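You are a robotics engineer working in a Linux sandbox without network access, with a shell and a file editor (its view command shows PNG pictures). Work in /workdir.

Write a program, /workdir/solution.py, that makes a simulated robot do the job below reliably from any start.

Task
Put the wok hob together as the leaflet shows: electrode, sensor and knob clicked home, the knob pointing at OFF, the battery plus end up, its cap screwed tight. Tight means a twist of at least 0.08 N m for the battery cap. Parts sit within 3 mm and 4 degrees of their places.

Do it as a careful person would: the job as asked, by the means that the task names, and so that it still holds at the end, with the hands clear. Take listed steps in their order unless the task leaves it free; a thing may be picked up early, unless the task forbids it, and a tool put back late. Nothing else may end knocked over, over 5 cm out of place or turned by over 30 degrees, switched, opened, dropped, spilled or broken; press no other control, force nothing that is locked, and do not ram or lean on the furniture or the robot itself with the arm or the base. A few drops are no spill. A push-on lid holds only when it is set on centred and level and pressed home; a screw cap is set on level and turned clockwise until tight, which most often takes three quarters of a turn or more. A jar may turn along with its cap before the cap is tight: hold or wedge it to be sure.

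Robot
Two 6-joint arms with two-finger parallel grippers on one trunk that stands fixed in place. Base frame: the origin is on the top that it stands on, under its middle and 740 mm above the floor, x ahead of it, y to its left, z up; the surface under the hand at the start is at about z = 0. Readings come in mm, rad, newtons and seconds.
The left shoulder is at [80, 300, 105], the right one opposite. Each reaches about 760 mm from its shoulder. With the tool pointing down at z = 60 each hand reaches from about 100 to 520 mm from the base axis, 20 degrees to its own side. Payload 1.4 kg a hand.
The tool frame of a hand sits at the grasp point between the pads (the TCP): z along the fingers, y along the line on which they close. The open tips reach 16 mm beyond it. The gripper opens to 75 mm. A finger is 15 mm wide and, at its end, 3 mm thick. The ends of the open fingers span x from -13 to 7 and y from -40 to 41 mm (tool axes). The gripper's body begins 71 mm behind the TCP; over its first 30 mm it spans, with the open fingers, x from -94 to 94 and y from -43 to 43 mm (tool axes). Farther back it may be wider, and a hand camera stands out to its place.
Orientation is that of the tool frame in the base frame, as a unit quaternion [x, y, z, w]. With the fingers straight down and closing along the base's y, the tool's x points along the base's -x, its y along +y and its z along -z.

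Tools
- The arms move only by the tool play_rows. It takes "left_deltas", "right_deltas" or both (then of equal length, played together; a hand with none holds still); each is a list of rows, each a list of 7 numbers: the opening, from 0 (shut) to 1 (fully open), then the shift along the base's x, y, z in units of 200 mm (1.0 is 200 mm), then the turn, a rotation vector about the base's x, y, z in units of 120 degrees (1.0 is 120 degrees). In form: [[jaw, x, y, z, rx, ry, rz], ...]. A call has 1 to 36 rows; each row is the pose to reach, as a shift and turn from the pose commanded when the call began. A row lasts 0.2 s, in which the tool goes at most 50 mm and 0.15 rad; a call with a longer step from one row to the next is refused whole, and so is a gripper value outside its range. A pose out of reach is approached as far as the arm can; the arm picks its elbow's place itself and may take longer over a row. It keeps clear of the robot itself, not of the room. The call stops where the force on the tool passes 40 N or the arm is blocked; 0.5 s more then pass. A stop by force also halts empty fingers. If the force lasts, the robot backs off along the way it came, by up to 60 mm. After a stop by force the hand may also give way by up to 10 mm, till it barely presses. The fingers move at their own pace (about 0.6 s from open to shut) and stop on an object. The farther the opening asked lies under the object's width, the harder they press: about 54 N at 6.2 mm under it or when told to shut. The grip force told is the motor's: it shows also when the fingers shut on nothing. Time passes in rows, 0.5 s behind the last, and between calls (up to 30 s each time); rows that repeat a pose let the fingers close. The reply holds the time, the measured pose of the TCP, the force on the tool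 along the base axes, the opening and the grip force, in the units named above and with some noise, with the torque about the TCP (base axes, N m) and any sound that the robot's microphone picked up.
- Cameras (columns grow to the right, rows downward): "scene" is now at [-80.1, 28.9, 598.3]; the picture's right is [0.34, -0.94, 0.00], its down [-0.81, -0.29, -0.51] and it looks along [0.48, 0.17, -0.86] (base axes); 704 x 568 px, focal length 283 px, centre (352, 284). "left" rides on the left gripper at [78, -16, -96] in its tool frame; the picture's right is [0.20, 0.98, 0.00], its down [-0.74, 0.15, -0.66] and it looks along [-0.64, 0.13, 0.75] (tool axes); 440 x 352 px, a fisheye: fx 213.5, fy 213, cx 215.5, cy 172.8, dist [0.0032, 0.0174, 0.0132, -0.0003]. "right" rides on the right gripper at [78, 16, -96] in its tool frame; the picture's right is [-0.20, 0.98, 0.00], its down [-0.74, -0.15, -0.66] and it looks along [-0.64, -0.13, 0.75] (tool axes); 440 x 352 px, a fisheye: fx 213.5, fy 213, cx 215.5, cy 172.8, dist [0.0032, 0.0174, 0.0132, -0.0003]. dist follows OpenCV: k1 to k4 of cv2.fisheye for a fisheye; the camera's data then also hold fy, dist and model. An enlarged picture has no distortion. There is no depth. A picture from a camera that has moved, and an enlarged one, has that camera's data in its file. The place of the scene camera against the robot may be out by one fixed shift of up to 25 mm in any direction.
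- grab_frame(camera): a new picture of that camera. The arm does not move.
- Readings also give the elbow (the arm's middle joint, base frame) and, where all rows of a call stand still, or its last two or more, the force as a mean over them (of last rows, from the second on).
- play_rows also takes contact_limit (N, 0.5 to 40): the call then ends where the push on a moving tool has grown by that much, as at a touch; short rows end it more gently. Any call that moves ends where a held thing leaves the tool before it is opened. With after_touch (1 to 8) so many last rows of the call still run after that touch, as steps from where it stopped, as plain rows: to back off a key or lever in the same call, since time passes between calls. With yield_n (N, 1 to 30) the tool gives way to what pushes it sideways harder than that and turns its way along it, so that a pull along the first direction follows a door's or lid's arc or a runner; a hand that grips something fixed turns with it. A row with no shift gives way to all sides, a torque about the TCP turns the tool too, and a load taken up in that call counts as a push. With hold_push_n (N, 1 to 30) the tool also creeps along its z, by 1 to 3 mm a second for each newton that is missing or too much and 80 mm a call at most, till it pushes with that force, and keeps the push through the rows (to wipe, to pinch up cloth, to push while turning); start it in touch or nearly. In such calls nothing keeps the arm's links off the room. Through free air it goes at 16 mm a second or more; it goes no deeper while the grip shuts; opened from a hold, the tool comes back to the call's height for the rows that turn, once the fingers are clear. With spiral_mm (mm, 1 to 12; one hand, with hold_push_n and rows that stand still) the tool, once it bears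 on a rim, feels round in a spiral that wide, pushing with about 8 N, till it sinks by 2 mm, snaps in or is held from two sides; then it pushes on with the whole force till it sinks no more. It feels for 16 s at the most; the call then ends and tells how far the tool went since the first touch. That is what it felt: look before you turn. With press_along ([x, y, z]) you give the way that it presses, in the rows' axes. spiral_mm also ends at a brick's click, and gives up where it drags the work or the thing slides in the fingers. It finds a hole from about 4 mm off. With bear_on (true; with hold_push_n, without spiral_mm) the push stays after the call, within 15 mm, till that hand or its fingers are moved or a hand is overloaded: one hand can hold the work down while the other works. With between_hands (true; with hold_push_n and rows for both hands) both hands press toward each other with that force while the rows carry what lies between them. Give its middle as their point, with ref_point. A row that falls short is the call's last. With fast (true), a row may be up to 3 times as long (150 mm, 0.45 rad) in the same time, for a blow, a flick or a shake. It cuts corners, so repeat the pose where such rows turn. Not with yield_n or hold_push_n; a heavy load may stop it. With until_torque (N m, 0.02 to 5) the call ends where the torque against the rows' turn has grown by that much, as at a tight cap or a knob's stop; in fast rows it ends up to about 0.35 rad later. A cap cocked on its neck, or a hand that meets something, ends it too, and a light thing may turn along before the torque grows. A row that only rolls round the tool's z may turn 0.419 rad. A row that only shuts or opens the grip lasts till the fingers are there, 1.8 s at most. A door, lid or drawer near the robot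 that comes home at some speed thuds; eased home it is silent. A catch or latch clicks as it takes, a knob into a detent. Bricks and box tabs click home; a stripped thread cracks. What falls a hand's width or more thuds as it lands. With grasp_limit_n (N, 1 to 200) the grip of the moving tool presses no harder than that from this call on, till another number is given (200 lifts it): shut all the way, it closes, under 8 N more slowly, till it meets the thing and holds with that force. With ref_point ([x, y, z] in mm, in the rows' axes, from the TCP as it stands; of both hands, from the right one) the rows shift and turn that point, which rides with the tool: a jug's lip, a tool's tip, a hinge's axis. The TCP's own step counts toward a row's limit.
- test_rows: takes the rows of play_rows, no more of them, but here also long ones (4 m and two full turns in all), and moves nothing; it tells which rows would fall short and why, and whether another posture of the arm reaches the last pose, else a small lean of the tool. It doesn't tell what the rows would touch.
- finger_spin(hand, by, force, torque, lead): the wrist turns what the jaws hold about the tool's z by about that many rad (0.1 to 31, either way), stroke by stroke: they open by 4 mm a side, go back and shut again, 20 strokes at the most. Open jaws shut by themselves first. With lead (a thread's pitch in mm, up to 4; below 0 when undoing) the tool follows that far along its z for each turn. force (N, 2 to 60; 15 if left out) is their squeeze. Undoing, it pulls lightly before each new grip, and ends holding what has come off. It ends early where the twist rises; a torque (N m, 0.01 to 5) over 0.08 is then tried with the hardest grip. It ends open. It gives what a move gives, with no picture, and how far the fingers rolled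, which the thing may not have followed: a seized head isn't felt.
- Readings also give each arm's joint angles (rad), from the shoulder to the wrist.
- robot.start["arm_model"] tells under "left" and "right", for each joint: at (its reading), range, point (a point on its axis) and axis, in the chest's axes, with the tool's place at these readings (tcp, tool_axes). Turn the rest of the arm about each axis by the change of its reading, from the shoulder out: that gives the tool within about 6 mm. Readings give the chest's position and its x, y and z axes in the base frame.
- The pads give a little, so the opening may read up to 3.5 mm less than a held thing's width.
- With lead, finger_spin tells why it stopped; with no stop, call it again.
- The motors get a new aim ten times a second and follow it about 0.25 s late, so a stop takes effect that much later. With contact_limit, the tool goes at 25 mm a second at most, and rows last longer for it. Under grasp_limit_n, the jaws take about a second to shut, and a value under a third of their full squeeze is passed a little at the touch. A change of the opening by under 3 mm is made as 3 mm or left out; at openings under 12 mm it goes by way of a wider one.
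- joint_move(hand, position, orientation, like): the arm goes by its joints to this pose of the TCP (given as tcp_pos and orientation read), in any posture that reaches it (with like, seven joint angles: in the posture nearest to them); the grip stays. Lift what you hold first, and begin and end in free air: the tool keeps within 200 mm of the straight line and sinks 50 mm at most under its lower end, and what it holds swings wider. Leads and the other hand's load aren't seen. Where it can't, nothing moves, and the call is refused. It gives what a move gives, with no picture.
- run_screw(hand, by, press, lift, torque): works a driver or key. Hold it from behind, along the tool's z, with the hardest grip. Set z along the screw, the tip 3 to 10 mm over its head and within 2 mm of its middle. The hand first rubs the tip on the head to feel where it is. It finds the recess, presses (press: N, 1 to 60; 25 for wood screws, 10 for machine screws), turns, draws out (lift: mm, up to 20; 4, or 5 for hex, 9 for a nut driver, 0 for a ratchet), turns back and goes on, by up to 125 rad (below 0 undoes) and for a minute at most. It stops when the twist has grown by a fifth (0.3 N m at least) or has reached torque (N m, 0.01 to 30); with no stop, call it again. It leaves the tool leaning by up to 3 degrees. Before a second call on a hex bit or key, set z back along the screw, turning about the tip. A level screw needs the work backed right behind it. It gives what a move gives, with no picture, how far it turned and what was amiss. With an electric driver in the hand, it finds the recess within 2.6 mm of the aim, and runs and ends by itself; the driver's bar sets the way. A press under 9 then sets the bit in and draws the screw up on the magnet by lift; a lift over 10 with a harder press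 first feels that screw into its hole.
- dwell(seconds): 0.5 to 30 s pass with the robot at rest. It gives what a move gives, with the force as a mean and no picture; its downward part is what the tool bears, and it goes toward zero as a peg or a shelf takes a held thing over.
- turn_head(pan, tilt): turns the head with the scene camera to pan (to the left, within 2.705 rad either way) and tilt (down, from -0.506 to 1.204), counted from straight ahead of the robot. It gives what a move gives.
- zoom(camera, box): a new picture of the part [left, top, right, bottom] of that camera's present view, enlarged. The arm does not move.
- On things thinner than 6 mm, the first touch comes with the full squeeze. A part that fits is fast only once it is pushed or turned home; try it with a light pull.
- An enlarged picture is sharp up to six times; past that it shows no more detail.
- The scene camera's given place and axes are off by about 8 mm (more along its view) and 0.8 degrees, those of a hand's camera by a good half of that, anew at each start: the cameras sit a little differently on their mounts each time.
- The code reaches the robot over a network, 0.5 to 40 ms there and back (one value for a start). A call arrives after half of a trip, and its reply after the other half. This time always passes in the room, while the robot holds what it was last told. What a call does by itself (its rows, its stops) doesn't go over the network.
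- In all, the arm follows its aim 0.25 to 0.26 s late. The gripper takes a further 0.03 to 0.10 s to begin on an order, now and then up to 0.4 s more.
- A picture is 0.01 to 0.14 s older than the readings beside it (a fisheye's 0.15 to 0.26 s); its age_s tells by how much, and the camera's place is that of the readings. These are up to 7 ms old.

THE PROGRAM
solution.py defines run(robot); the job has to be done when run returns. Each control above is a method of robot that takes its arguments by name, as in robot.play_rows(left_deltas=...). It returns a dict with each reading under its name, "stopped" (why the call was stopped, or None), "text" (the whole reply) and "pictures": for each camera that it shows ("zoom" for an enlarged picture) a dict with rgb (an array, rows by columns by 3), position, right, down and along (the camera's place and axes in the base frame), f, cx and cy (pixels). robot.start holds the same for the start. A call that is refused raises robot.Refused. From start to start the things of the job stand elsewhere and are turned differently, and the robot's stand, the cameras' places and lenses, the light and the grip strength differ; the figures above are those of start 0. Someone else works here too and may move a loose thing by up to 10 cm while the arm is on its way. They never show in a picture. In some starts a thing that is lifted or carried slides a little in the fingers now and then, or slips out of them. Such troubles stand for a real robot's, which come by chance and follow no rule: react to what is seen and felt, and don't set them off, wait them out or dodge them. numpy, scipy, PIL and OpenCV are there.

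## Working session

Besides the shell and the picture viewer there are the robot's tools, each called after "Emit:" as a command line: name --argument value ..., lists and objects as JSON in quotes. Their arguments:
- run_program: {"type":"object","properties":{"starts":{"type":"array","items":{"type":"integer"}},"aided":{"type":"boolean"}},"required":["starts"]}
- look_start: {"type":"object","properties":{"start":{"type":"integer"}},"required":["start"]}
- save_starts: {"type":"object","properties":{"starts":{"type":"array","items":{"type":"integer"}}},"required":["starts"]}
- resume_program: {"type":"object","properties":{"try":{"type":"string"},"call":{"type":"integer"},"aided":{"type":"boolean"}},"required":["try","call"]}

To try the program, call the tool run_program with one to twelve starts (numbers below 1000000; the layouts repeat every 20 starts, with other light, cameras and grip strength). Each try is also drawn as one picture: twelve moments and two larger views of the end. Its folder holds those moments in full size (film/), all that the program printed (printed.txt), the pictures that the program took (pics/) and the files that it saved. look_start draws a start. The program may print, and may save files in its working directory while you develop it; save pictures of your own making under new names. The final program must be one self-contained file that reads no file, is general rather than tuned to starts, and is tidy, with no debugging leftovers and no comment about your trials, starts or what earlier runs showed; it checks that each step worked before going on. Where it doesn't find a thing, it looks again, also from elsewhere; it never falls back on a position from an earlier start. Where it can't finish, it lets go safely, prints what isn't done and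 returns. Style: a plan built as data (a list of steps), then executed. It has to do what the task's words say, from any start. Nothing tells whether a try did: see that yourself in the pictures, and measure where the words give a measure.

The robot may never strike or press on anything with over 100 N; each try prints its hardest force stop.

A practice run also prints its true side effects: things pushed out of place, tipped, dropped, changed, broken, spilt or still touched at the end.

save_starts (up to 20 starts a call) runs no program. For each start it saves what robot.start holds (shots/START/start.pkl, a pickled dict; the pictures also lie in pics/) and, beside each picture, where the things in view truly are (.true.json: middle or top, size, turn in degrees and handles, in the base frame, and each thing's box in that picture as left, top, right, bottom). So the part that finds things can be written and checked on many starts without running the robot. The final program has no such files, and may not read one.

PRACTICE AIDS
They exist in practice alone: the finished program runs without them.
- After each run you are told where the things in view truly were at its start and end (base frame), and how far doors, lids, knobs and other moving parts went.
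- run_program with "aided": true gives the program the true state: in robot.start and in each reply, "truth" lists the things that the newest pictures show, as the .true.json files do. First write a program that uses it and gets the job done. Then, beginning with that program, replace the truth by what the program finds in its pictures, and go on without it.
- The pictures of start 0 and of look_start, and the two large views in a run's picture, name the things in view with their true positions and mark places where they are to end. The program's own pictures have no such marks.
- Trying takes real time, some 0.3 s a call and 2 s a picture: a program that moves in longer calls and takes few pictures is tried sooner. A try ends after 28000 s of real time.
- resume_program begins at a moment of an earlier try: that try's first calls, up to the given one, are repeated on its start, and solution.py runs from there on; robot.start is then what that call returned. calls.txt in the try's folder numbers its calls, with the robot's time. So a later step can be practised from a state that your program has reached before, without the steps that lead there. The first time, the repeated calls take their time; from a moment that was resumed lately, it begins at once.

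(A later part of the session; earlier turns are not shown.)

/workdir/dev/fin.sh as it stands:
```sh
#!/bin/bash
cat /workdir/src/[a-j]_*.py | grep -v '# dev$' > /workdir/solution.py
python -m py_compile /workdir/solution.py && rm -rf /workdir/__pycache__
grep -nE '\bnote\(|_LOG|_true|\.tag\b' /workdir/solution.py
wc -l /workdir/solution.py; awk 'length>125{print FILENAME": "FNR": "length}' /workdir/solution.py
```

```bash
cd /workdir/src; cat h_plan.py
```

```text
# ---------------------------------------------------------------- choosing arm, hold and stopovers

LIFT = 30.0         # how far over a thing the hand arrives and leaves
STOPOVER_COST = 6.0


@dataclass
class Carry:
    """One arm takes a part with one hold and brings it from the pose source to the pose target."""
    arm: Arm
    hold: np.ndarray
    grip: Grip
    source: np.ndarray
    target: np.ndarray
    final: bool


def raised(tools, by):
    """Tool poses drawn back the way, nearest to upward, in which open fingers leave what lies between them."""
    tools = tools.copy()
    tools[..., :3, 3] += by * unit(Z - tools[..., 2:3, 1] * tools[..., :3, 1])
    return tools


def squared(part, in_hand):
    """The part's pose in the hand once the pads have centred it and turned it square to themselves."""
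    hold = inv(in_hand)
    regular = part.spins[:, None] @ np.array([h for h, *_ in part.regular_holds])
    nearest = regular.reshape(-1, 4, 4)[norm((regular - hold)[..., :3, :] * [20, 40, 20, 1], axis=(-1, -2)).argmin()]
    across = nearest[:3, 1] if abs(nearest[2, 1]) > 0.5 else unit(hold[:3, 1] * [1, 1, 0])
    pad = apply(hold, PAD)
    pad += across * (across @ (apply(nearest, PAD) - pad))
    return inv(pose(rot(swing(hold[:3, 1], across)) @ hold[:3, :3], pad) @ pose(p=-PAD))


class Stop:
    """A pose of a part, with what it costs an arm to take it or leave it there with each of its holds."""

    def __init__(self, cell, part, T, rise=LIFT, effort=0.0, slant=95, elbow_room=5):
        self.cell, self.part, self.T, self.rise, self.elbow_room = cell, part, T, rise, elbow_room
        self.arms, eye = list(cell.arms.values()), cell.camera_pose('scene')[:3, 3]
        self.tools = T @ part.spins @ part.holds[:, None]
        self.table = np.full((2,) + self.tools.shape[:2], np.inf)
        self.checked = np.zeros(self.table.shape, bool)
        for arm, table in zip(self.arms, self.table):
            bulges = [(-94, 45, -66), (-94, -45, -66), (-90, 0, -53), *apply(arm.told_mount, CAMERA_CASE.corners)]
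            heights = place(self.tools, bulges + [(5, 0, 15.7), (-6.5, 0, 15.7)])[..., 2]
            fit = (heights[..., :-2].min(-1) > 4) & (heights[..., -2:].min(-1) > 0.5)
            fit &= self.tools[..., 2, 2] < -np.cos(slant * DEG)
            tools = self.tools[fit]
            q = arm.joints(tools)
            slack = np.minimum(arm.slack(q), arm.slack(arm.joints(raised(tools, rise))) + 0.04)
            frames = arm.frames(q)
            lever = norm((tools[:, :3, 3] - frames[3][:, :3, 3])[:, :2], axis=1)
            hidden = (norm(np.cross(arm.balls(frames) - eye, unit(T[:3, 3] - eye)), axis=2) < arm.radii + 8).any(1)
            cost = 0.1 / np.maximum(slack, 0.01) + 0.15 * q[:, 5] ** 2 + (0.2 + effort) * (lever / 100) ** 2 + 0.7 * hidden
            table[fit] = np.where(slack > 0.06, cost + 2 * cell.setbacks_near(tools) ** 2, np.inf)
        self.reachable = np.isfinite(self.table)

    @property
    def costs(self):
        return self.table.min(2)

    def confirm(self, hand, hold, onward):
        """Tells whether the hold's best entry has been checked for collisions; if not, checks the most promising ones."""
        if self.checked[hand, hold, self.table[hand, hold].argmin()]:
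            return True
        arm, table = self.arms[hand], self.table[hand]
        grip = self.part.hold_grips[hold]
        alike = np.array([g is grip for g in self.part.hold_grips])[:, None]
        promise = np.where(alike & ~self.checked[hand], table + onward[hand][:, None], np.inf)
        promise[hold, table[hold].argmin()] = 0
        entries = np.unravel_index(np.argsort(promise, None)[:min(40, np.isfinite(promise).sum())], table.shape)
        self.checked[hand][entries] = True
        ease = self.ease(arm, self.tools[entries], grip, 0)
        table[entries] += np.where(ease.min(0) > 0, 1.5 * (np.maximum(1 - ease, 0) ** 2).sum(0), np.inf)
        return False

    def ease(self, arm, tools, grip, hopeless):
        """The room, at these poses and on the way out, for fingertips, hand and arm: 0 is just enough, 1 is ample."""
        cell, part, opening = self.cell, self.part, grip.width + grip.spare
        points = arm.hand_points(opening, True)
        tips = points[:, 2] > -15
        own, others = [(part.solids, self.T)], cell.things([part]) + cell.feet() + [(KEEP_CLEAR, WORLD)]
        ease = np.ones((3, len(tools)))
        for rise in (0, 6, 14, self.rise):
            left = np.flatnonzero(ease.min(0) > hopeless)
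            if not len(left):
                break
            at = raised(tools[left], rise)
            ends = place(at, points[tips])
            rooms = [(np.min([distance(others, ends, 3) - 0.6, distance(own, ends, 3), 2 * ends[..., 2] - 1], (0, 2))) / 2]
            if rise in (0, self.rise):
                hand, body = cell.room(arm, arm.joints(at), points[~tips], own + others, 12, opening, PARKED)
                rooms += [(hand - 4) / 8, (body - self.elbow_room) / 15]
            ease[:len(rooms), left] = np.minimum(ease[:len(rooms), left], np.nan_to_num(rooms, nan=-9))
        return ease

    def squeeze_in(self):
        """For a part in a tight spot: the roomiest of holds that are a little askew, with the fingers barely open."""
        found = []
        for (hand, arm), grip in itertools.product(enumerate(self.arms), self.part.grips):
            tools = self.tools[self.reachable[hand] & np.array([g is grip for g in self.part.hold_grips])[:, None]]
            if len(tools):
                grip = replace(grip, spare=6)
                merit, tool = roomiest([self], arm, grip, tools, np.r_[3.5, 2.5, 1, np.array([8, 6, 12]) * DEG])
                note('squeeze', arm.hand, grip.width, merit)  # dev
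                if merit > -0.6:
                    found.append((hand, (inv(self.T) @ tool, grip, 4 + grip.cost - 6 * merit)))
        return found


def roomiest(stops, arm, grip, tools, limits):
    """The merit and the pose of the tool, within limits of one of the given ones, that has most room at all the stops."""
    cell = stops[0].cell
    random = np.random.default_rng(len(cell.setbacks))
    tools, askew = random.choice(tools, 300), np.zeros((300, 6))
    for stride in (0.5, 0.5, 0.3, 0.2, 0.1):
        askew = np.clip(askew + stride * random.normal(size=askew.shape), -1, 1)
        tried = tools @ pose(p=PAD) @ np.array([nudge(v * limits) for v in askew]) @ pose(p=-PAD)
        merit = np.ones(len(tried))
        for stop in stops:
            at = stop.T @ inv(stops[0].T) @ tried
            merit[np.minimum(*(arm.slack(arm.joints(raised(at, by))) for by in (0, stop.rise))) < 0.03] = -9
            merit[merit > -9] = np.minimum(merit[merit > -9], stop.ease(arm, at[merit > -9], grip, -2).min(0))
        merit -= 0.1 * (askew ** 2).sum(1) + 0.1 * np.minimum(cell.setbacks_near(tried), 3)
        best = np.tile(np.argsort(-merit)[:15], 8)
        tools, askew = tools[best], askew[best]
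    return merit[best[0]], tried[best[0]]


def free_spots(cell, part):
    """Places to put a part down for a while, with room all round: on the table, the board and the hob's case."""
    spots = [(x, y, 0) for x in (-200, -235) for y in range(-400, 401, 25)]
    spots += [(x, y, 12) for x in range(-125, 51, 25) for y in range(-350, 351, 25)] + [apply(cell.hob, (-105, 0, 72))]
    spots = np.array(spots, float)
    ring = np.array([T[:3, 0] for T in turns(12)]) * (part.reach + 8)
    things = cell.things([part]) + [(KEEP_CLEAR, WORLD)] + cell.feet()
    under = spots[:, None] + ring - Z
    borne = (np.minimum(distance(cell.fixtures(), under, 5), under[..., 2]) < 0).all(1)
    room = np.zeros(len(spots))
    free = borne
    for extra in range(-int(part.reach), 50, 6):
        around = spots[:, None] + np.array([T[:3, 0] for T in turns(36)]) * (part.reach + extra)
        free = free & (np.minimum(distance(things, around + 7 * Z, 6), distance(things, around + 18 * Z, 6)) > 4).all(1)
        room[free] = extra
    kept = []
    for i in np.argsort(np.abs(spots[:, 1] - cell.middle_line) / 100 - room):
        if room[i] > 8 and all(norm(spots[i] - other) > 110 for other in kept):
            kept.append(spots[i])
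    return kept


def cheapest_carry(part, stops):
    """The first carry of the cheapest way from stops[0] to stops[1], by way of any of the others, and its cost."""
    tolls = [np.inf, np.inf] + [STOPOVER_COST + sum(norm(stop.T[:3, 3] - end.T[:3, 3]) for end in stops[:2]) / 300
                                for stop in stops[2:]]
    while True:
        costs = np.array([stop.costs for stop in stops])
        # onward[k]: the cost of finishing from each hold with at most k stopovers; hence[k]: the same from each stop.
        onward, hence = [costs[1] + part.hold_costs], []
        for _ in range(3 if len(stops) > 2 else 0):
            hence.append((costs + onward[-1]).min((1, 2)) + tolls)
            onward.append(np.minimum(onward[0], (costs + hence[-1][:, None, None]).min(0) + part.hold_costs))
        total = (costs[0] + onward[-1]).min()
        if not np.isfinite(total):
            return None, total
        here, legs, sure = 0, [], True
        for k in reversed(range(len(onward))):
            hand, hold = np.unravel_index((costs[here] + onward[k]).argmin(), onward[k].shape)
            there = 1 if onward[0][hand, hold] <= onward[k][hand, hold] else (costs[:, hand, hold] + hence[k - 1]).argmin()
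            sure &= stops[here].confirm(hand, hold, onward[k])
            sure &= stops[there].confirm(hand, hold, costs[here] + part.hold_costs)
            legs.append((hand, hold, there))
            here = there
            if there == 1:
                break
        if sure:
            hand, hold, there = legs[0]
            source, target = (s.T @ part.spins[s.table[hand, hold].argmin()] for s in (stops[0], stops[there]))
            note(part.name, 'cost', total, [('LR'[a], round(np.arctan2(-part.holds[h][2, 0], -part.holds[h][2, 2]) / DEG), part.hold_grips[h].width, round(float(part.hold_costs[h]), 1), stops[t].T[:3, 3].round().tolist() if t > 1 else '') for a, h, t in legs])  # dev
            return Carry(stops[0].arms[hand], part.holds[hold], part.hold_grips[hold], source, target, there == 1), total


def stopovers(cell, part):
    stops = []
    for spot, tilt in itertools.product(free_spots(cell, part), part.rests):
        may_roll_off = tilt == 90 and spot[2] > 50
        if (tilt == part.rests[0] or part.T[2, 2] < np.cos((tilt - 40) * DEG)) and not may_roll_off:
            yaws = range(0, 360, 45) if tilt == 90 else range(0, 360 // part.symmetry, 30)
            stops += [Stop(cell, part, part.resting(spot, tilt * DEG, yaw * DEG)) for yaw in yaws]
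    return stops


def carry_with(cell, part, holds, seat, to_seat):
    """The best carry with one of some special holds, each given with its hand; it ends at the seat only if to_seat."""
    part.set_holds([hold for _, hold in holds])
    stops, regular = [Stop(cell, part, part.T), Stop(cell, part, *seat)], len(part.regular_holds)
    stops[0].table[:], stops[0].checked[:] = np.inf, True
    for number, (hand, _) in enumerate(holds, regular):
        stops[0].table[hand, number, 0] = 0
    if not to_seat:
        stops[1].table[:, regular:] = np.inf
    return cheapest_carry(part, stops)[0] or cheapest_carry(part, stops + stopovers(cell, part))[0]


def plan_press(cell, part, seat):
    """The carry that presses a part home by its shoulder, or None."""
    part.set_holds(part.shoulder.holds())
    stops = [Stop(cell, part, part.T), Stop(cell, part, *seat)]
    stops[0].table[:, :len(part.regular_holds)] = np.inf
    return cheapest_carry(part, stops)[0]


def plan_carry(cell, part, seat):
    """The next carry that brings a part toward its seat, which is given by the arguments of a Stop, or None."""
    part.set_holds()
    stops = [Stop(cell, part, part.T), Stop(cell, part, *seat)]
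    carry, cost = cheapest_carry(part, stops)
    if cost > STOPOVER_COST + 6:
        carry, cost = cheapest_carry(part, stops + stopovers(cell, part))
    if carry is None and part.squeezes < 3:
        part.squeezes += 1
        carry = carry_with(cell, part, stops[0].squeeze_in(), seat, False)
    return carry


def ways_out(cell, part, foot):
    """The shifts by which a part that rests on the point foot can slide, those that end most in the open first."""
    things = cell.things([part]) + cell.feet() + [(KEEP_CLEAR, WORLD)]
    shifts = np.array([T[:3, 0] * length for T in turns(24) for length in (25, 55)])
    path = apply(part.T, part.hull) + 3 * Z + np.multiply.outer(np.linspace(0, 1, 8), shifts[:, None])
    room = distance(things, path, 2).min(2)
    borne = (distance(cell.fixtures(), foot + shifts - 3 * Z, 5) < 0) | (foot[2] < 3)
    shifts = shifts[borne & (room > room[0] - 1).all(0)]
    around = foot + [T[:3, 0] * (part.reach + out) + Z * out for T in turns(16) for out in (10, 30, 50)]
    columns = [([tube(0, 80, -50, 150, None, arm.foot)], arm.base()) for arm in cell.arms.values()]
    gain = (distance(things + columns, around + shifts[:, None], 10) - distance(things + columns, around, 10)).mean(1)
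    return shifts[np.argsort(-gain)[:(gain > 0).sum()]]


def plan_shove(cell, part):
    """An arm, a pose of its shut fingertips behind the part and the shift that slides the part into the open, or None."""
    hull, shut, best = apply(part.T, part.hull), Grip(0, (), spare=0), (-0.45, None)
    foot = np.r_[part.centre[:2], hull[:, 2].min()]
    for shift in ways_out(cell, part, foot):
        way = unit(shift)
        behind = foot + 8 * Z + way * (((hull - foot) @ way).min() - 9)
        tools = [pose(rot(way * lean * DEG) @ rot(Z * heading(way)), behind) @ face @ pose(rot(Y * np.pi)) @ pose(p=-PAD)
                 for lean in range(-60, 61, 10) for face in turns(4)]
        stops = [Stop(cell, part, moved(part.T, offset), elbow_room=2) for offset in np.linspace(0, shift, 3)]
        for arm in cell.arms.values():
            merit, tool = roomiest(stops, arm, shut, tools, np.r_[2, 2, 2, np.full(3, 30 * DEG)])
            note('SHOVE', part.name, arm.hand, shift, merit)  # dev
            best = max(best, (merit, (arm, tool, shift)), key=first)
        if best[0] > -0.15:
            break
    return best[1]
```

```bash
cd /workdir/src; cat i_work.py j_main.py y_dev.py
```

```text
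# ---------------------------------------------------------------- taking a part and putting it in

TIGHT = 0.25    # N m: well over what the cap needs, so that the joints' friction can't pass for it


@dataclass
class Step:
    """One line of the leaflet: a part and its seat."""
    part: str
    place: tuple            # the seat's x and y on the hob
    height: float           # of the part's foot when it is home
    depth: float            # how far it slides from its first touch till it is home
    rise: float             # how far over its seat it is brought in
    into: str = None        # the loose part, if any, into which it fits closely
    fixing: str = None      # 'click' or 'screw', if it doesn't simply rest there
    drop: float = 0.0       # how much of its way it goes after the fingers have let go

    def place_on(self, hob):
        return hob @ pose(p=(*self.place, self.height))

    def seat(self, cell):
        """Where the part is to be put: at its place, but centred on the part that it fits into."""
        T = self.place_on(cell.hob)
        if self.into and cell.parts[self.into].seated:
            T[:2, 3] += np.clip(cell.parts[self.into].centre[:2] - T[:2, 3], -1.2, 1.2)
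        return T

    def stop(self, cell):
        """The seat as the arguments of a Stop."""
        return (moved(self.seat(cell), Z * self.drop), self.rise, 0.5 * (self.fixing == 'click'),
                10 if self.fixing == 'screw' else 95)

    def offset(self, cell, T):
        """How far the part at T is from its place: sideways, upward, in tilt and in turn (mm and degrees)."""
        part, seat = cell.parts[self.part], self.place_on(cell.hob)
        shift = apply(T, part.middle) - apply(seat, part.middle)
        turn = 0 if part.round else wrap(heading(T[:3, 0]) - heading(seat[:3, 0]), 2 * np.pi / part.symmetry)
        return np.array([norm(shift[:2]), shift[2], norm(swing(T[:3, 2], seat[:3, 2])) / DEG, turn / DEG])

    def is_in(self, cell):
        """Whether the part sticks in its seat, if not yet home."""
        return bool((np.abs(self.offset(cell, cell.parts[self.part].T)) < (2.5, 6, 6, 3)).all())

    def is_done(self, cell):
        """Whether the part is home. One that can be taken again is worth another try if it is only just near enough."""
        part = cell.parts[self.part]
        aside = min(1.6 + 0.25 * part.attempts, 2.8) + self.drop
        limits = {'click': (2.6, 2.2, 5, 3), 'screw': (3, 3, 6, 3),
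                  None: (aside, 2 + self.drop / 4, 3 + self.drop, 3)}[self.fixing]
        return (part.T is not None and (part.fast or not self.fixing)
                and bool((np.abs(self.offset(cell, part.T)) < limits).all()))


class Handling:
    """One carry of a part, from taking hold of it to letting go."""

    def __init__(self, cell, step, carry):
        self.cell, self.step, self.part, self.carry, self.arm = cell, step, cell.parts[step.part], carry, carry.arm
        self.opening = carry.grip.width + carry.grip.spare
        self.origin = None      # the tool's pose where the part was taken, as long as the hand alone bears the part

    @property
    def felt(self):
        """The held part's pose by the arm's readings."""
        return self.arm.tool @ self.part.in_hand

    def run(self):
        """Does the carry. However it goes, the hand ends open, above the part."""
        self.approach()
        self.cell.link.heard.clear()
        try:
            self.take()
            self.deliver()
        except MISHAPS:
            self.cell.setbacks += [self.arm.tool, raised(self.arm.tool, -LIFT)]
            self.put_back()
            raise
        finally:
            self.release()

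    def deliver(self):
        step, target = self.step, self.carry.target
        if not (step.fixing and step.is_in(self.cell)):
            self.lift()
            target = self.bring()
            if not self.carry.final:
                return self.lower(target)
            self.insert(target)
        if step.fixing:
            getattr(self, step.fixing)(target)

    # ------------------------------------------------------------ taking hold

    def approach(self):
        """Comes down over the part and measures where it is."""
        cell, arm, part, hold = self.cell, self.arm, self.part, self.carry.hold
        part.T = self.carry.source
        cell.park(cell.other(arm))
        cell.setbacks.append(part.T @ hold)
        cell.travel(arm, arm.joints(raised(part.T @ hold, LIFT)), self.opening)
        lean = 1 if abs(part.T[2, 2]) > 0.999 else 4
        doubt = 1.5, 1.5, 0.2 + 0.3 * lean, lean, lean, 3
        for _ in range(2 if self.carry.grip.spare < 8 else 1):
            cell.tag = 'pre'  # dev
            T = observe(cell, arm, part, [part.T], doubt)
            surprise = T is not None and (norm(apply(T, part.middle) - part.centre) > 6 or T[:3, 2] @ part.T[:3, 2] < 0)
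            if surprise:
                T = observe(cell, arm, part, [T], doubt, least=(SURE_SHARE + LEAST_SHARE) / 2)
            if T is None:
                note('true', _true(part.name), part.centre)  # dev
                part.lose()
                raise Trouble(f'the {part.name} is not where it was')
            if surprise:
                part.T = part.tidy(T)
                raise Trouble(f'the {part.name} lies otherwise than it seemed')
            part.T = T
            note('true', _true(part.name), part.centre)  # dev
            arm.settle(raised(T @ hold, 14), within=(0.7, 2))
        cell.setbacks.pop()

    def take(self):
        arm, part = self.arm, self.part
        if norm(arm.settle(part.T @ self.carry.hold, within=(0.6, 0.8))) > 2.5:
            raise Trouble(f'the fingers do not get down around the {part.name}')
        arm.grip(0)
        part.in_hand, arm.load = squared(part, inv(arm.tool) @ part.T), part
        note('grip', arm.opening, arm.read('grasp_force'), arm.read('force'))  # dev
        self.check_grip()

    def check_grip(self):
        grip = self.carry.grip
        if grip is not self.part.shoulder and not -min(4.5, grip.width / 2) < self.arm.opening - grip.width < 2.5:
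            raise Trouble(f'the {self.part.name} is not between the pads')

    def lift(self):
        self.origin, self.part.fast = self.arm.tool, False
        self.arm.steer(raised(self.origin, LIFT + 4), rest=2)
        self.watch()

    def watch(self, *also):
        """Measures how the part lies in the hand."""
        self.check_grip()
        self.cell.tag = 'held'  # dev
        tool = self.arm.tool @ pose(p=PAD)
        guesses = [tool @ pose(rot(Y * swivel * DEG)) @ inv(tool) @ self.felt for swivel in (0, -10, 10, -22, 22)]
        T = observe(self.cell, self.arm, self.part, guesses, (2, 2, 2, 4, 4, 4), also)
        if T is None:
            raise Trouble(f'the {self.part.name} is not seen in the hand')
        self.part.T = self.facing(T)
        self.part.in_hand = inv(self.arm.tool) @ self.part.T
        note('true', _true(self.part.name), self.part.centre, np.arccos(T[2, 2]) / DEG)  # dev

    # ------------------------------------------------------------ carrying

    def facing(self, target):
        """The target, for a round part turned as the part is now."""
        if not self.part.round:
            return target
        return pose(rot(swing(self.felt[:3, 2], target[:3, 2])) @ self.felt[:3, :3], target[:3, 3])

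    def adapt(self):
        """Plans the carry anew if the part has slid in the fingers; tells whether it did."""
        hold, hand = inv(self.part.in_hand), list(self.cell.arms).index(self.arm.hand)
        slide = gap(self.carry.hold @ pose(p=PAD), hold @ pose(p=PAD))
        amount = max(norm(slide[:3]), norm(slide[3:]) / DEG / 2)
        if amount < 3.5:
            return False
        note('SLID', slide[:3], slide[3:] / DEG)  # dev
        carry = carry_with(self.cell, self.part, [(hand, (hold, self.carry.grip, 0))], self.step.stop(self.cell), True)
        if carry is None and amount > 7:
            raise Trouble(f'the {self.part.name} has slid too far in the fingers')
        self.carry = carry or self.carry
        return carry is not None

    def bring(self):
        """Carries the part over its target and lines it up there by eye; returns the target as it is lined up."""
        arm, part, looks = self.arm, self.part, 0
        for _ in range(8):
            looks = 0 if self.adapt() else looks
            final, target = self.carry.final, self.carry.target
            rise, hover = (self.step.rise, self.step.depth - self.step.drop + 3) if final else (LIFT, 5)
            if looks == 0:
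                self.cell.travel(arm, arm.joints(moved(target, Z * rise) @ self.carry.hold))
                self.check_grip()
                arm.settle(moved(target, Z * max(hover + 6, rise - 14)) @ self.carry.hold, within=(2, 3))
            else:
                target = self.facing(target)
                if looks > 1 and norm(gap(self.felt, target)[:2]) < 0.55:
                    return target
                arm.settle(moved(target, Z * hover), part.in_hand, (0.3, 1.5) if final else (2, 2))
                if looks > 3 or not final:
                    return target
            self.watch(apply(target, part.hull))
            looks += 1
        raise Trouble(f'the {part.name} keeps sliding in the fingers')

    def lower(self, target, mouth=np.inf):
        """Lets the part sink toward the target till something bears it; tells how far over the target that is."""
        goal = moved(target, Z * gap(target, self.felt)[2])
        while True:
            height = gap(target, self.felt)[2]
            goal = moved(goal, -Z * (1.5 if height > mouth - 3 else 3))
            self.arm.steer(goal @ inv(self.part.in_hand))
            miss = gap(self.felt, goal)
            note('  h', gap(target, goal)[2], gap(target, self.felt)[2], miss[:2], miss[3:] / DEG, self.arm.read('force'))  # dev
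            if miss[2] < -5 or height < -6:
                return gap(target, self.felt)[2]
            self.arm.correct(np.clip(miss, -1.5, 1.5) * [0.5, 0.5, 0, 0.25, 0.25, 0.25], goal[:3, 3])

    # ------------------------------------------------------------ seating

    def push(self, target, force):
        """Bears down on the part where it is; tells how far over the target it then is."""
        self.check_grip()
        here = moved(target, Z * (gap(target, self.felt)[2] - 1.5))
        self.arm.steer(here @ inv(self.part.in_hand), -force * Z, rest=2)
        note('  F', force, gap(target, self.felt) * [1, 1, 1, 57, 57, 57], self.arm.read('force'), self.arm.read('ft_torque'))  # dev
        return gap(target, self.felt)[2]

    def feel_around(self, target, mouth):
        """Bears lightly on the part and wiggles it along a spiral till it sinks; tells how far over the target it is."""
        for i in range(24):
            spot = moved(target, rot(Z * 3.3 * np.sqrt(i)) @ X * 0.45 * np.sqrt(i), Z * (-1) ** i * 4 * DEG)
            if self.arm.slack(self.arm.joints(spot @ inv(self.part.in_hand))) < 0:
                continue
            if self.push(spot, 4) < mouth - 3:
                break
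            self.arm.correct(np.clip(gap(self.felt, spot), -1.5, 1.5) * [0.4, 0.4, 0, 0.2, 0.2, 0], spot[:3, 3])
        return self.push(target, 3)

    def insert(self, target):
        """Slides the part into its seat, lining it up anew whenever it stays on the rim."""
        mouth = self.step.depth - self.step.drop
        for _ in range(4):
            height = self.lower(target, mouth)
            if height > mouth - 3:
                height = self.feel_around(target, mouth)
            if height < mouth - 3:
                break
            self.watch(apply(target, self.part.hull))
            height = gap(target, self.felt)[2]
            note('STALL', gap(target, self.felt)[:3])  # dev
            if height < mouth - 3:
                break
            self.arm.settle(moved(target, Z * (mouth + 3)), self.part.in_hand, (0.3, 1.5))
        else:
            raise Trouble(f'the {self.part.name} does not go into its seat')
        self.origin = None
        for force in (2, 4, 6, 8):
            if height > 1.0:
                height = self.push(target, force)

    def listen(self):
        """Whether the part is fast, going by the last sound: it snaps as it goes home and pops as it comes loose."""
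        heard = self.cell.link.heard
        if heard and self.step.fixing == 'click':
            self.part.fast = heard[-1] != 'pop'
        heard.clear()
        return self.part.fast

    def click(self, target):
        """Presses harder and harder till the part snaps in or the pads slide. If it stays silent, a light pull decides."""
        part, firm, heights = self.part, self.carry.grip is self.part.shoulder, []
        part.fast, part.presses = False, part.presses + 1
        for force in range(9, 37 if firm else 28, 3):
            if self.listen() or heights and heights[-1] < (-6 if firm else np.clip(heights[0], 0, 3) - 3):
                break
            heights.append(self.push(target, force))
        if not self.listen() and part.presses > 1:
            home = self.push(target, 2)
            part.fast = self.push(target, -4) < home + 2 < 5

    def free_turns(self, tool, target, stride):
        """The poses through which the tool can go on turning about the target's axis, a stride at a time."""
        tools = np.array([target @ pose(rot(Z * stride * i)) @ inv(target) @ tool for i in range(1, 17)])
        q = self.arm.joints(tools)
        free = self.arm.slack(q) > 0.05
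        rooms = self.cell.room(self.arm, np.nan_to_num(q), self.arm.hand_points(60, False), opening=60)
        return list(tools[np.cumprod(free & (np.minimum(*rooms) > 3)) > 0])

    def turn(self, target, angle):
        """Turns the cap by up to an angle, stroke by stroke. Tells how far it went if it came tight, else None."""
        arm, part, stride, turned = self.arm, self.part, np.copysign(20 * DEG, angle), 0.0
        level = moved(target, 2 * Z)
        for _ in range(12):
            for tool in self.free_turns(self.facing(level) @ inv(part.in_hand), target, stride):
                twists, turned = [], turned + stride
                while len(twists) < 2 and all(twist > TIGHT for twist in twists):
                    tool[2, 3] = arm.tool[2, 3]
                    arm.steer(moved(tool, turn=Z * stride / 8 * len(twists)), -2.5 * Z, rest=1, stride=25)
                    twists.append(arm.read('ft_torque')[2])
                note('  turn', turned / DEG, twists, gap(target, self.felt)[:3], arm.read('force'))  # dev
                if min(twists) > TIGHT:
                    return turned
                if abs(turned) >= abs(angle):
                    return None
            arm.steer(arm.tool)
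            arm.grip(60)
            upright = pose(rot(swing(arm.tool[:3, 2], -Z)) @ arm.tool[:3, :3], apply(level, 14 * Z)) @ pose(p=-PAD)
            back = [upright] + self.free_turns(upright, target, -stride)
            for tool in back:
                arm.steer(tool, stride=25)
            arm.settle(back[-1], within=(0.8, 1.5))
            arm.grip(0)
            part.in_hand = inv(back[-1]) @ level
            self.check_grip()
        return None

    def screw(self, target):
        """Screws the cap tight; if it jams before it is down, backs it off and begins again."""
        for _ in range(3):
            turned = self.turn(target, -4 * 2 * np.pi)
            if turned is None:
                break
            self.arm.steer(self.arm.tool, rest=1)
            self.part.in_hand = inv(self.arm.tool) @ self.facing(moved(target, Z))
            self.watch()
            note('SCREWED', turned / DEG, self.step.offset(self.cell, self.part.T))  # dev
            self.part.fast = abs(turned) > 3 * np.pi or self.step.offset(self.cell, self.part.T)[1] < 1.8
            if self.part.fast:
                return
            self.turn(target, 60 * DEG - turned)
        raise Trouble(f'the {self.part.name} does not come tight')

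    # ------------------------------------------------------------ letting go

    def put_back(self):
        """Sets a part that the hand still bears down where it came from, or else right below the hand."""
        arm = self.arm
        if self.origin is None:
            return
        arm.grip(0)
        if arm.opening < 1.5:
            return
        with suppress(Trouble):
            arm.settle(raised(arm.tool, 20), within=(4, 4))
        with suppress(Trouble):
            self.cell.travel(arm, arm.joints(raised(self.origin, LIFT)))
            arm.settle(raised(self.origin, 20), within=(2, 1.5))
        with suppress(Trouble):
            self.lower(moved(self.felt, -Z * apply(self.felt, self.part.hull)[:, 2].min()))

    def release(self):
        """Takes the push off the part, opens the fingers, leaves upward and looks where the part has come to rest."""
        cell, arm, part = self.cell, self.arm, self.part
        with suppress(Trouble):
            if arm.load is not None:
                part.T = self.felt
                arm.steer(arm.tool, -Z * (1 + part.weight))
        tool, arm.load = arm.tool, None
        for move in (lambda: arm.steer(tool), lambda: arm.grip(max(self.opening, arm.opening + 4)),
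                     lambda: arm.steer(raised(tool, LIFT / 2)), lambda: arm.settle(raised(tool, LIFT + 4), within=(6, 6))):
            with suppress(Trouble):
                move()
        self.listen()
        cell.tag = 'put'  # dev
        near = norm(apply(self.carry.target, part.middle) - part.centre) < 30
        T = observe(cell, arm, part, [self.carry.target] * int(near) + [part.T], (1.5, 1.5, 1.5, 1.2, 1.2, 3),
                    least=0.4 if near and self.origin is None else LEAST_SHARE)
        if T is None:
            part.lose()
        else:
            part.T = part.tidy(T)
        note('PUT', part.name, T is not None and self.step.offset(cell, T), _true(part.name))  # dev


def shove(cell, part):
    """Slides a part that no hold gets at into the open."""
    plan, part.squeezes = plan_shove(cell, part), 0
    try:
        if plan is None:
            cell.setbacks.append(part.T)
            part.attempts += 2
            raise Trouble(f'no hold brings the {part.name} to its seat')
        arm, tool, shift = plan
        cell.setbacks.append(tool)
        cell.park(cell.other(arm))
        cell.travel(arm, arm.joints(raised(tool, LIFT)), 0)
        if observe(cell, arm, part, [part.T], (1.5, 1.5, 1, 3, 3, 3)) is None:
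            raise Trouble(f'the {part.name} is not where it was')
        with suppress(Trouble):
            for offset in np.linspace(0, shift, int(norm(shift) / 8)):
                if norm(arm.settle(moved(tool, offset), within=(2.5, 1.2))) > 6:
                    break
        arm.steer(raised(moved(arm.tool, -4 * unit(shift)), LIFT))
    finally:
        part.lose()


# ---------------------------------------------------------------- the plan

PLAN = [Step('electrode', WHITE_SOCKET, height=79, depth=9, rise=29, fixing='click'),
        Step('sensor', BRASS_SOCKET, height=79, depth=9, rise=29, fixing='click'),
        Step('burner head', BURNER, height=79.7, depth=12.3, rise=34),
        Step('flame ring', BURNER, height=98, depth=5, rise=42),
        Step('ring cover', BURNER, height=105.5, depth=7, rise=35),
        Step('crown', BURNER, height=110, depth=10, rise=30, into='burner head'),
        Step('crown cover', BURNER, height=125, depth=7, rise=27, into='crown'),
        Step('collar', SPINDLE, height=72, depth=22, rise=42),
        Step('battery', WELL, height=42, depth=41, rise=60, drop=2),
        Step('knob', SPINDLE, height=82, depth=12.5, rise=33, fixing='click'),
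        Step('battery cap', WELL, height=73, depth=10.4, rise=42, fixing='screw'),
        Step('wok stand', BURNER, height=72, depth=6, rise=88)]
ATTEMPTS = 12


def attempt(cell, step):
    """Brings a step's part to its seat, or to a place from which it can be taken there."""
    part = cell.parts[step.part]
    part.seat, part.attempts = step.seat(cell), part.attempts + 1
    if part.T is None:
        search(cell, [part])
    if part.T is None:
        part.attempts += ATTEMPTS // 3
        raise Trouble(f'the {part.name} is not to be found')
    if not step.is_done(cell):
        press = part.shoulder and step.is_in(cell) and plan_press(cell, part, step.stop(cell))
        carry = press or plan_carry(cell, part, step.stop(cell))
        if carry:
            Handling(cell, step, carry).run()
        else:
            shove(cell, part)
    part.seated = step.is_done(cell)


def assemble(cell):
    cell.raise_arms()
    cell.find_hob()
    for arm in cell.arms.values():
        cell.calibrate(arm)
        cell.park(arm)
    search(cell, list(cell.parts.values()), 4)
    work(cell)  # dev
def work(cell):  # dev
    while True:
        _LOG.setdefault('states', {})[len(_LOG['calls'])] = _state(cell); note('STATE')  # dev
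        with suppress(*MISHAPS):
            review(cell)
        step = next((step for step in PLAN if not cell.parts[step.part].seated), None)
        if step is None or cell.parts[step.part].attempts >= ATTEMPTS:
            return
        try:
            attempt(cell, step)
        except MISHAPS as trouble:
            note('TROUBLE', trouble)  # dev
            print(f'{step.part}: {trouble}')


def run(robot):
    cell = Cell(robot)
    try:
        assemble(cell)
    except MISHAPS as trouble:
        print(trouble)
    finally:  # dev
        _save()  # dev
    for arm in cell.arms.values():
        with suppress(*MISHAPS):
            cell.park(arm)
    left = [step.part for step in PLAN if not cell.parts[step.part].seated]
    print('Not done: ' + ', '.join(left) if left else 'The hob is assembled.')
import time as _time, pickle as _pickle
_T0=_time.time(); _LOG=dict(calls=[],views=[],notes=[]); _CELL=[]
def note(*a):
    with np.printoptions(precision=2,suppress=True,linewidth=250):
        s=' '.join(f'{x:.2f}' if isinstance(x,(float,np.floating)) else str(x) for x in a)
    s=f"[{_time.time()-_T0:.0f}s c{len(_LOG['calls'])} v{len(_LOG['views'])}] "+s
    _LOG['notes'].append(s)
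    if _CELL: open('notes.txt','a').write(s+'\n')
    else: print(s)
def _hook():
    call,look,init=Link.call,Cell.look,Cell.__init__
    def call2(self,name,**kw):
        t=_time.time(); r=call(self,name,**kw)
        _LOG['calls'].append(dict(name=name,kw=kw,wall=_time.time()-t,r={k:v for k,v in r.items() if k!='pictures'}))
        if r.get('pictures'): self.lastpic=list(r['pictures'].values())[-1]
        if r.get('truth'): self.truth={**getattr(self,'truth',{}),**{t['name']:t for t in r['truth']}}
        extra=[l for l in r['text'].split('\n') if not l.startswith(('time','left_','right_','left joints','right joints','chest','head')) and 'times; it has' not in l and l!='taken' and 'stops so far' not in l and l.strip()]
        if extra or r.get('stopped'): note('   >',name,r.get('stopped'),extra)
        return r
    def look2(self,camera,*a,**kw):
        v=look(self,camera,*a,**kw)
        if v is not None:
            p=dict(self.link.lastpic); p['rgb']=cv2.imencode('.png',np.asarray(p['rgb']))[1]
            v.id=len(_LOG['views'])
            _LOG['views'].append(dict(pic=p,cam=camera,T=v.T.copy(),trim=v.trim.copy(),call=len(_LOG['calls']),tag=getattr(self,'tag',''),parts={k:None if x.T is None else x.T.copy() for k,x in self.parts.items()},
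              arms={h:dict(q=x.q,tool=x.tool,opening=x.opening,errors=x.errors.copy(),stand=x.stand,mount=x.mount(),load=x.load and (x.load.name,x.load.in_hand.copy())) for h,x in self.arms.items()}))
        return v
    def init2(self,robot):
        init(self,robot)
        if type(robot).__name__=='Robot': _CELL.append(self)
        _LOG['start']=robot.start; self.link.truth={t['name']:t for t in robot.start.get('truth') or []}
    Link.call,Cell.look,Cell.__init__=call2,look2,init2
_hook()
_NAMES={'spark electrode':'electrode','flame sensor':'sensor','burner head':'burner head','flame ring':'flame ring','ring cover':'ring cover','inner flame crown':'crown','inner flame cover':'crown cover','knob collar':'collar','hob battery':'battery','hob knob':'knob','battery cap':'battery cap','wok stand':'wok stand'}
def _true(name):
    tr=_CELL[0].link.truth if _CELL else {}
    k=[k for k,v in _NAMES.items() if v==name][0]
    if k not in tr: return None
    W=np.array([372,[t for t in _LOG['start']['truth'] if t['name']=='flame ring'][0]['centre'][1]+338,0.])
    return np.array(tr[k]['centre'])-W,tr[k]['yaw'],tr[k]['tilt'],tr[k]['foot_top_z']
def _save():
    if _CELL: _LOG['fixes']={h:a.fixes for h,a in _CELL[0].arms.items()}
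    note('wall in calls',sum(c['wall'] for c in _LOG['calls']),'cpu',_time.process_time())
    _pickle.dump(_LOG,open('log.pkl','wb'))
def _state(c,**more):
    return dict(arms={n:{k:_pickle.loads(_pickle.dumps(v)) for k,v in vars(a).items() if k in('errors','spread','stand','trim','bias','aim','jaw','told_mount')} for n,a in c.arms.items()},hob=c.hob,parts={n:(p.T,p.last_seen,p.seated) for n,p in c.parts.items()},scene=c.lenses['scene'].T,wood=c.wood,**more)
def _resume(robot,run,key='state',n=None):
    L=_pickle.load(open(f'/workdir/runs/{run}/log.pkl','rb')); S=L[key] if n is None else L[key][n]
    now=robot.start; robot.start=L['start']; c=Cell(robot)
    c.link.call('dwell',seconds=.5)
    for h,d in S['arms'].items(): vars(c.arms[h]).update(d)
    for k,(T,ih,se) in S['parts'].items(): p=c.parts[k]; p.T,p.last_seen,p.seated,p.fast=T,ih,se,se and k in('electrode','sensor','knob','battery cap')
    c.lenses['scene'].T=S['scene']; c.wood=S['wood']
    return c,S
```

```bash
cd /workdir/dev; cp -r ../src ../src_bak9; ./fin.sh
```

```text
2426 /workdir/solution.py
```

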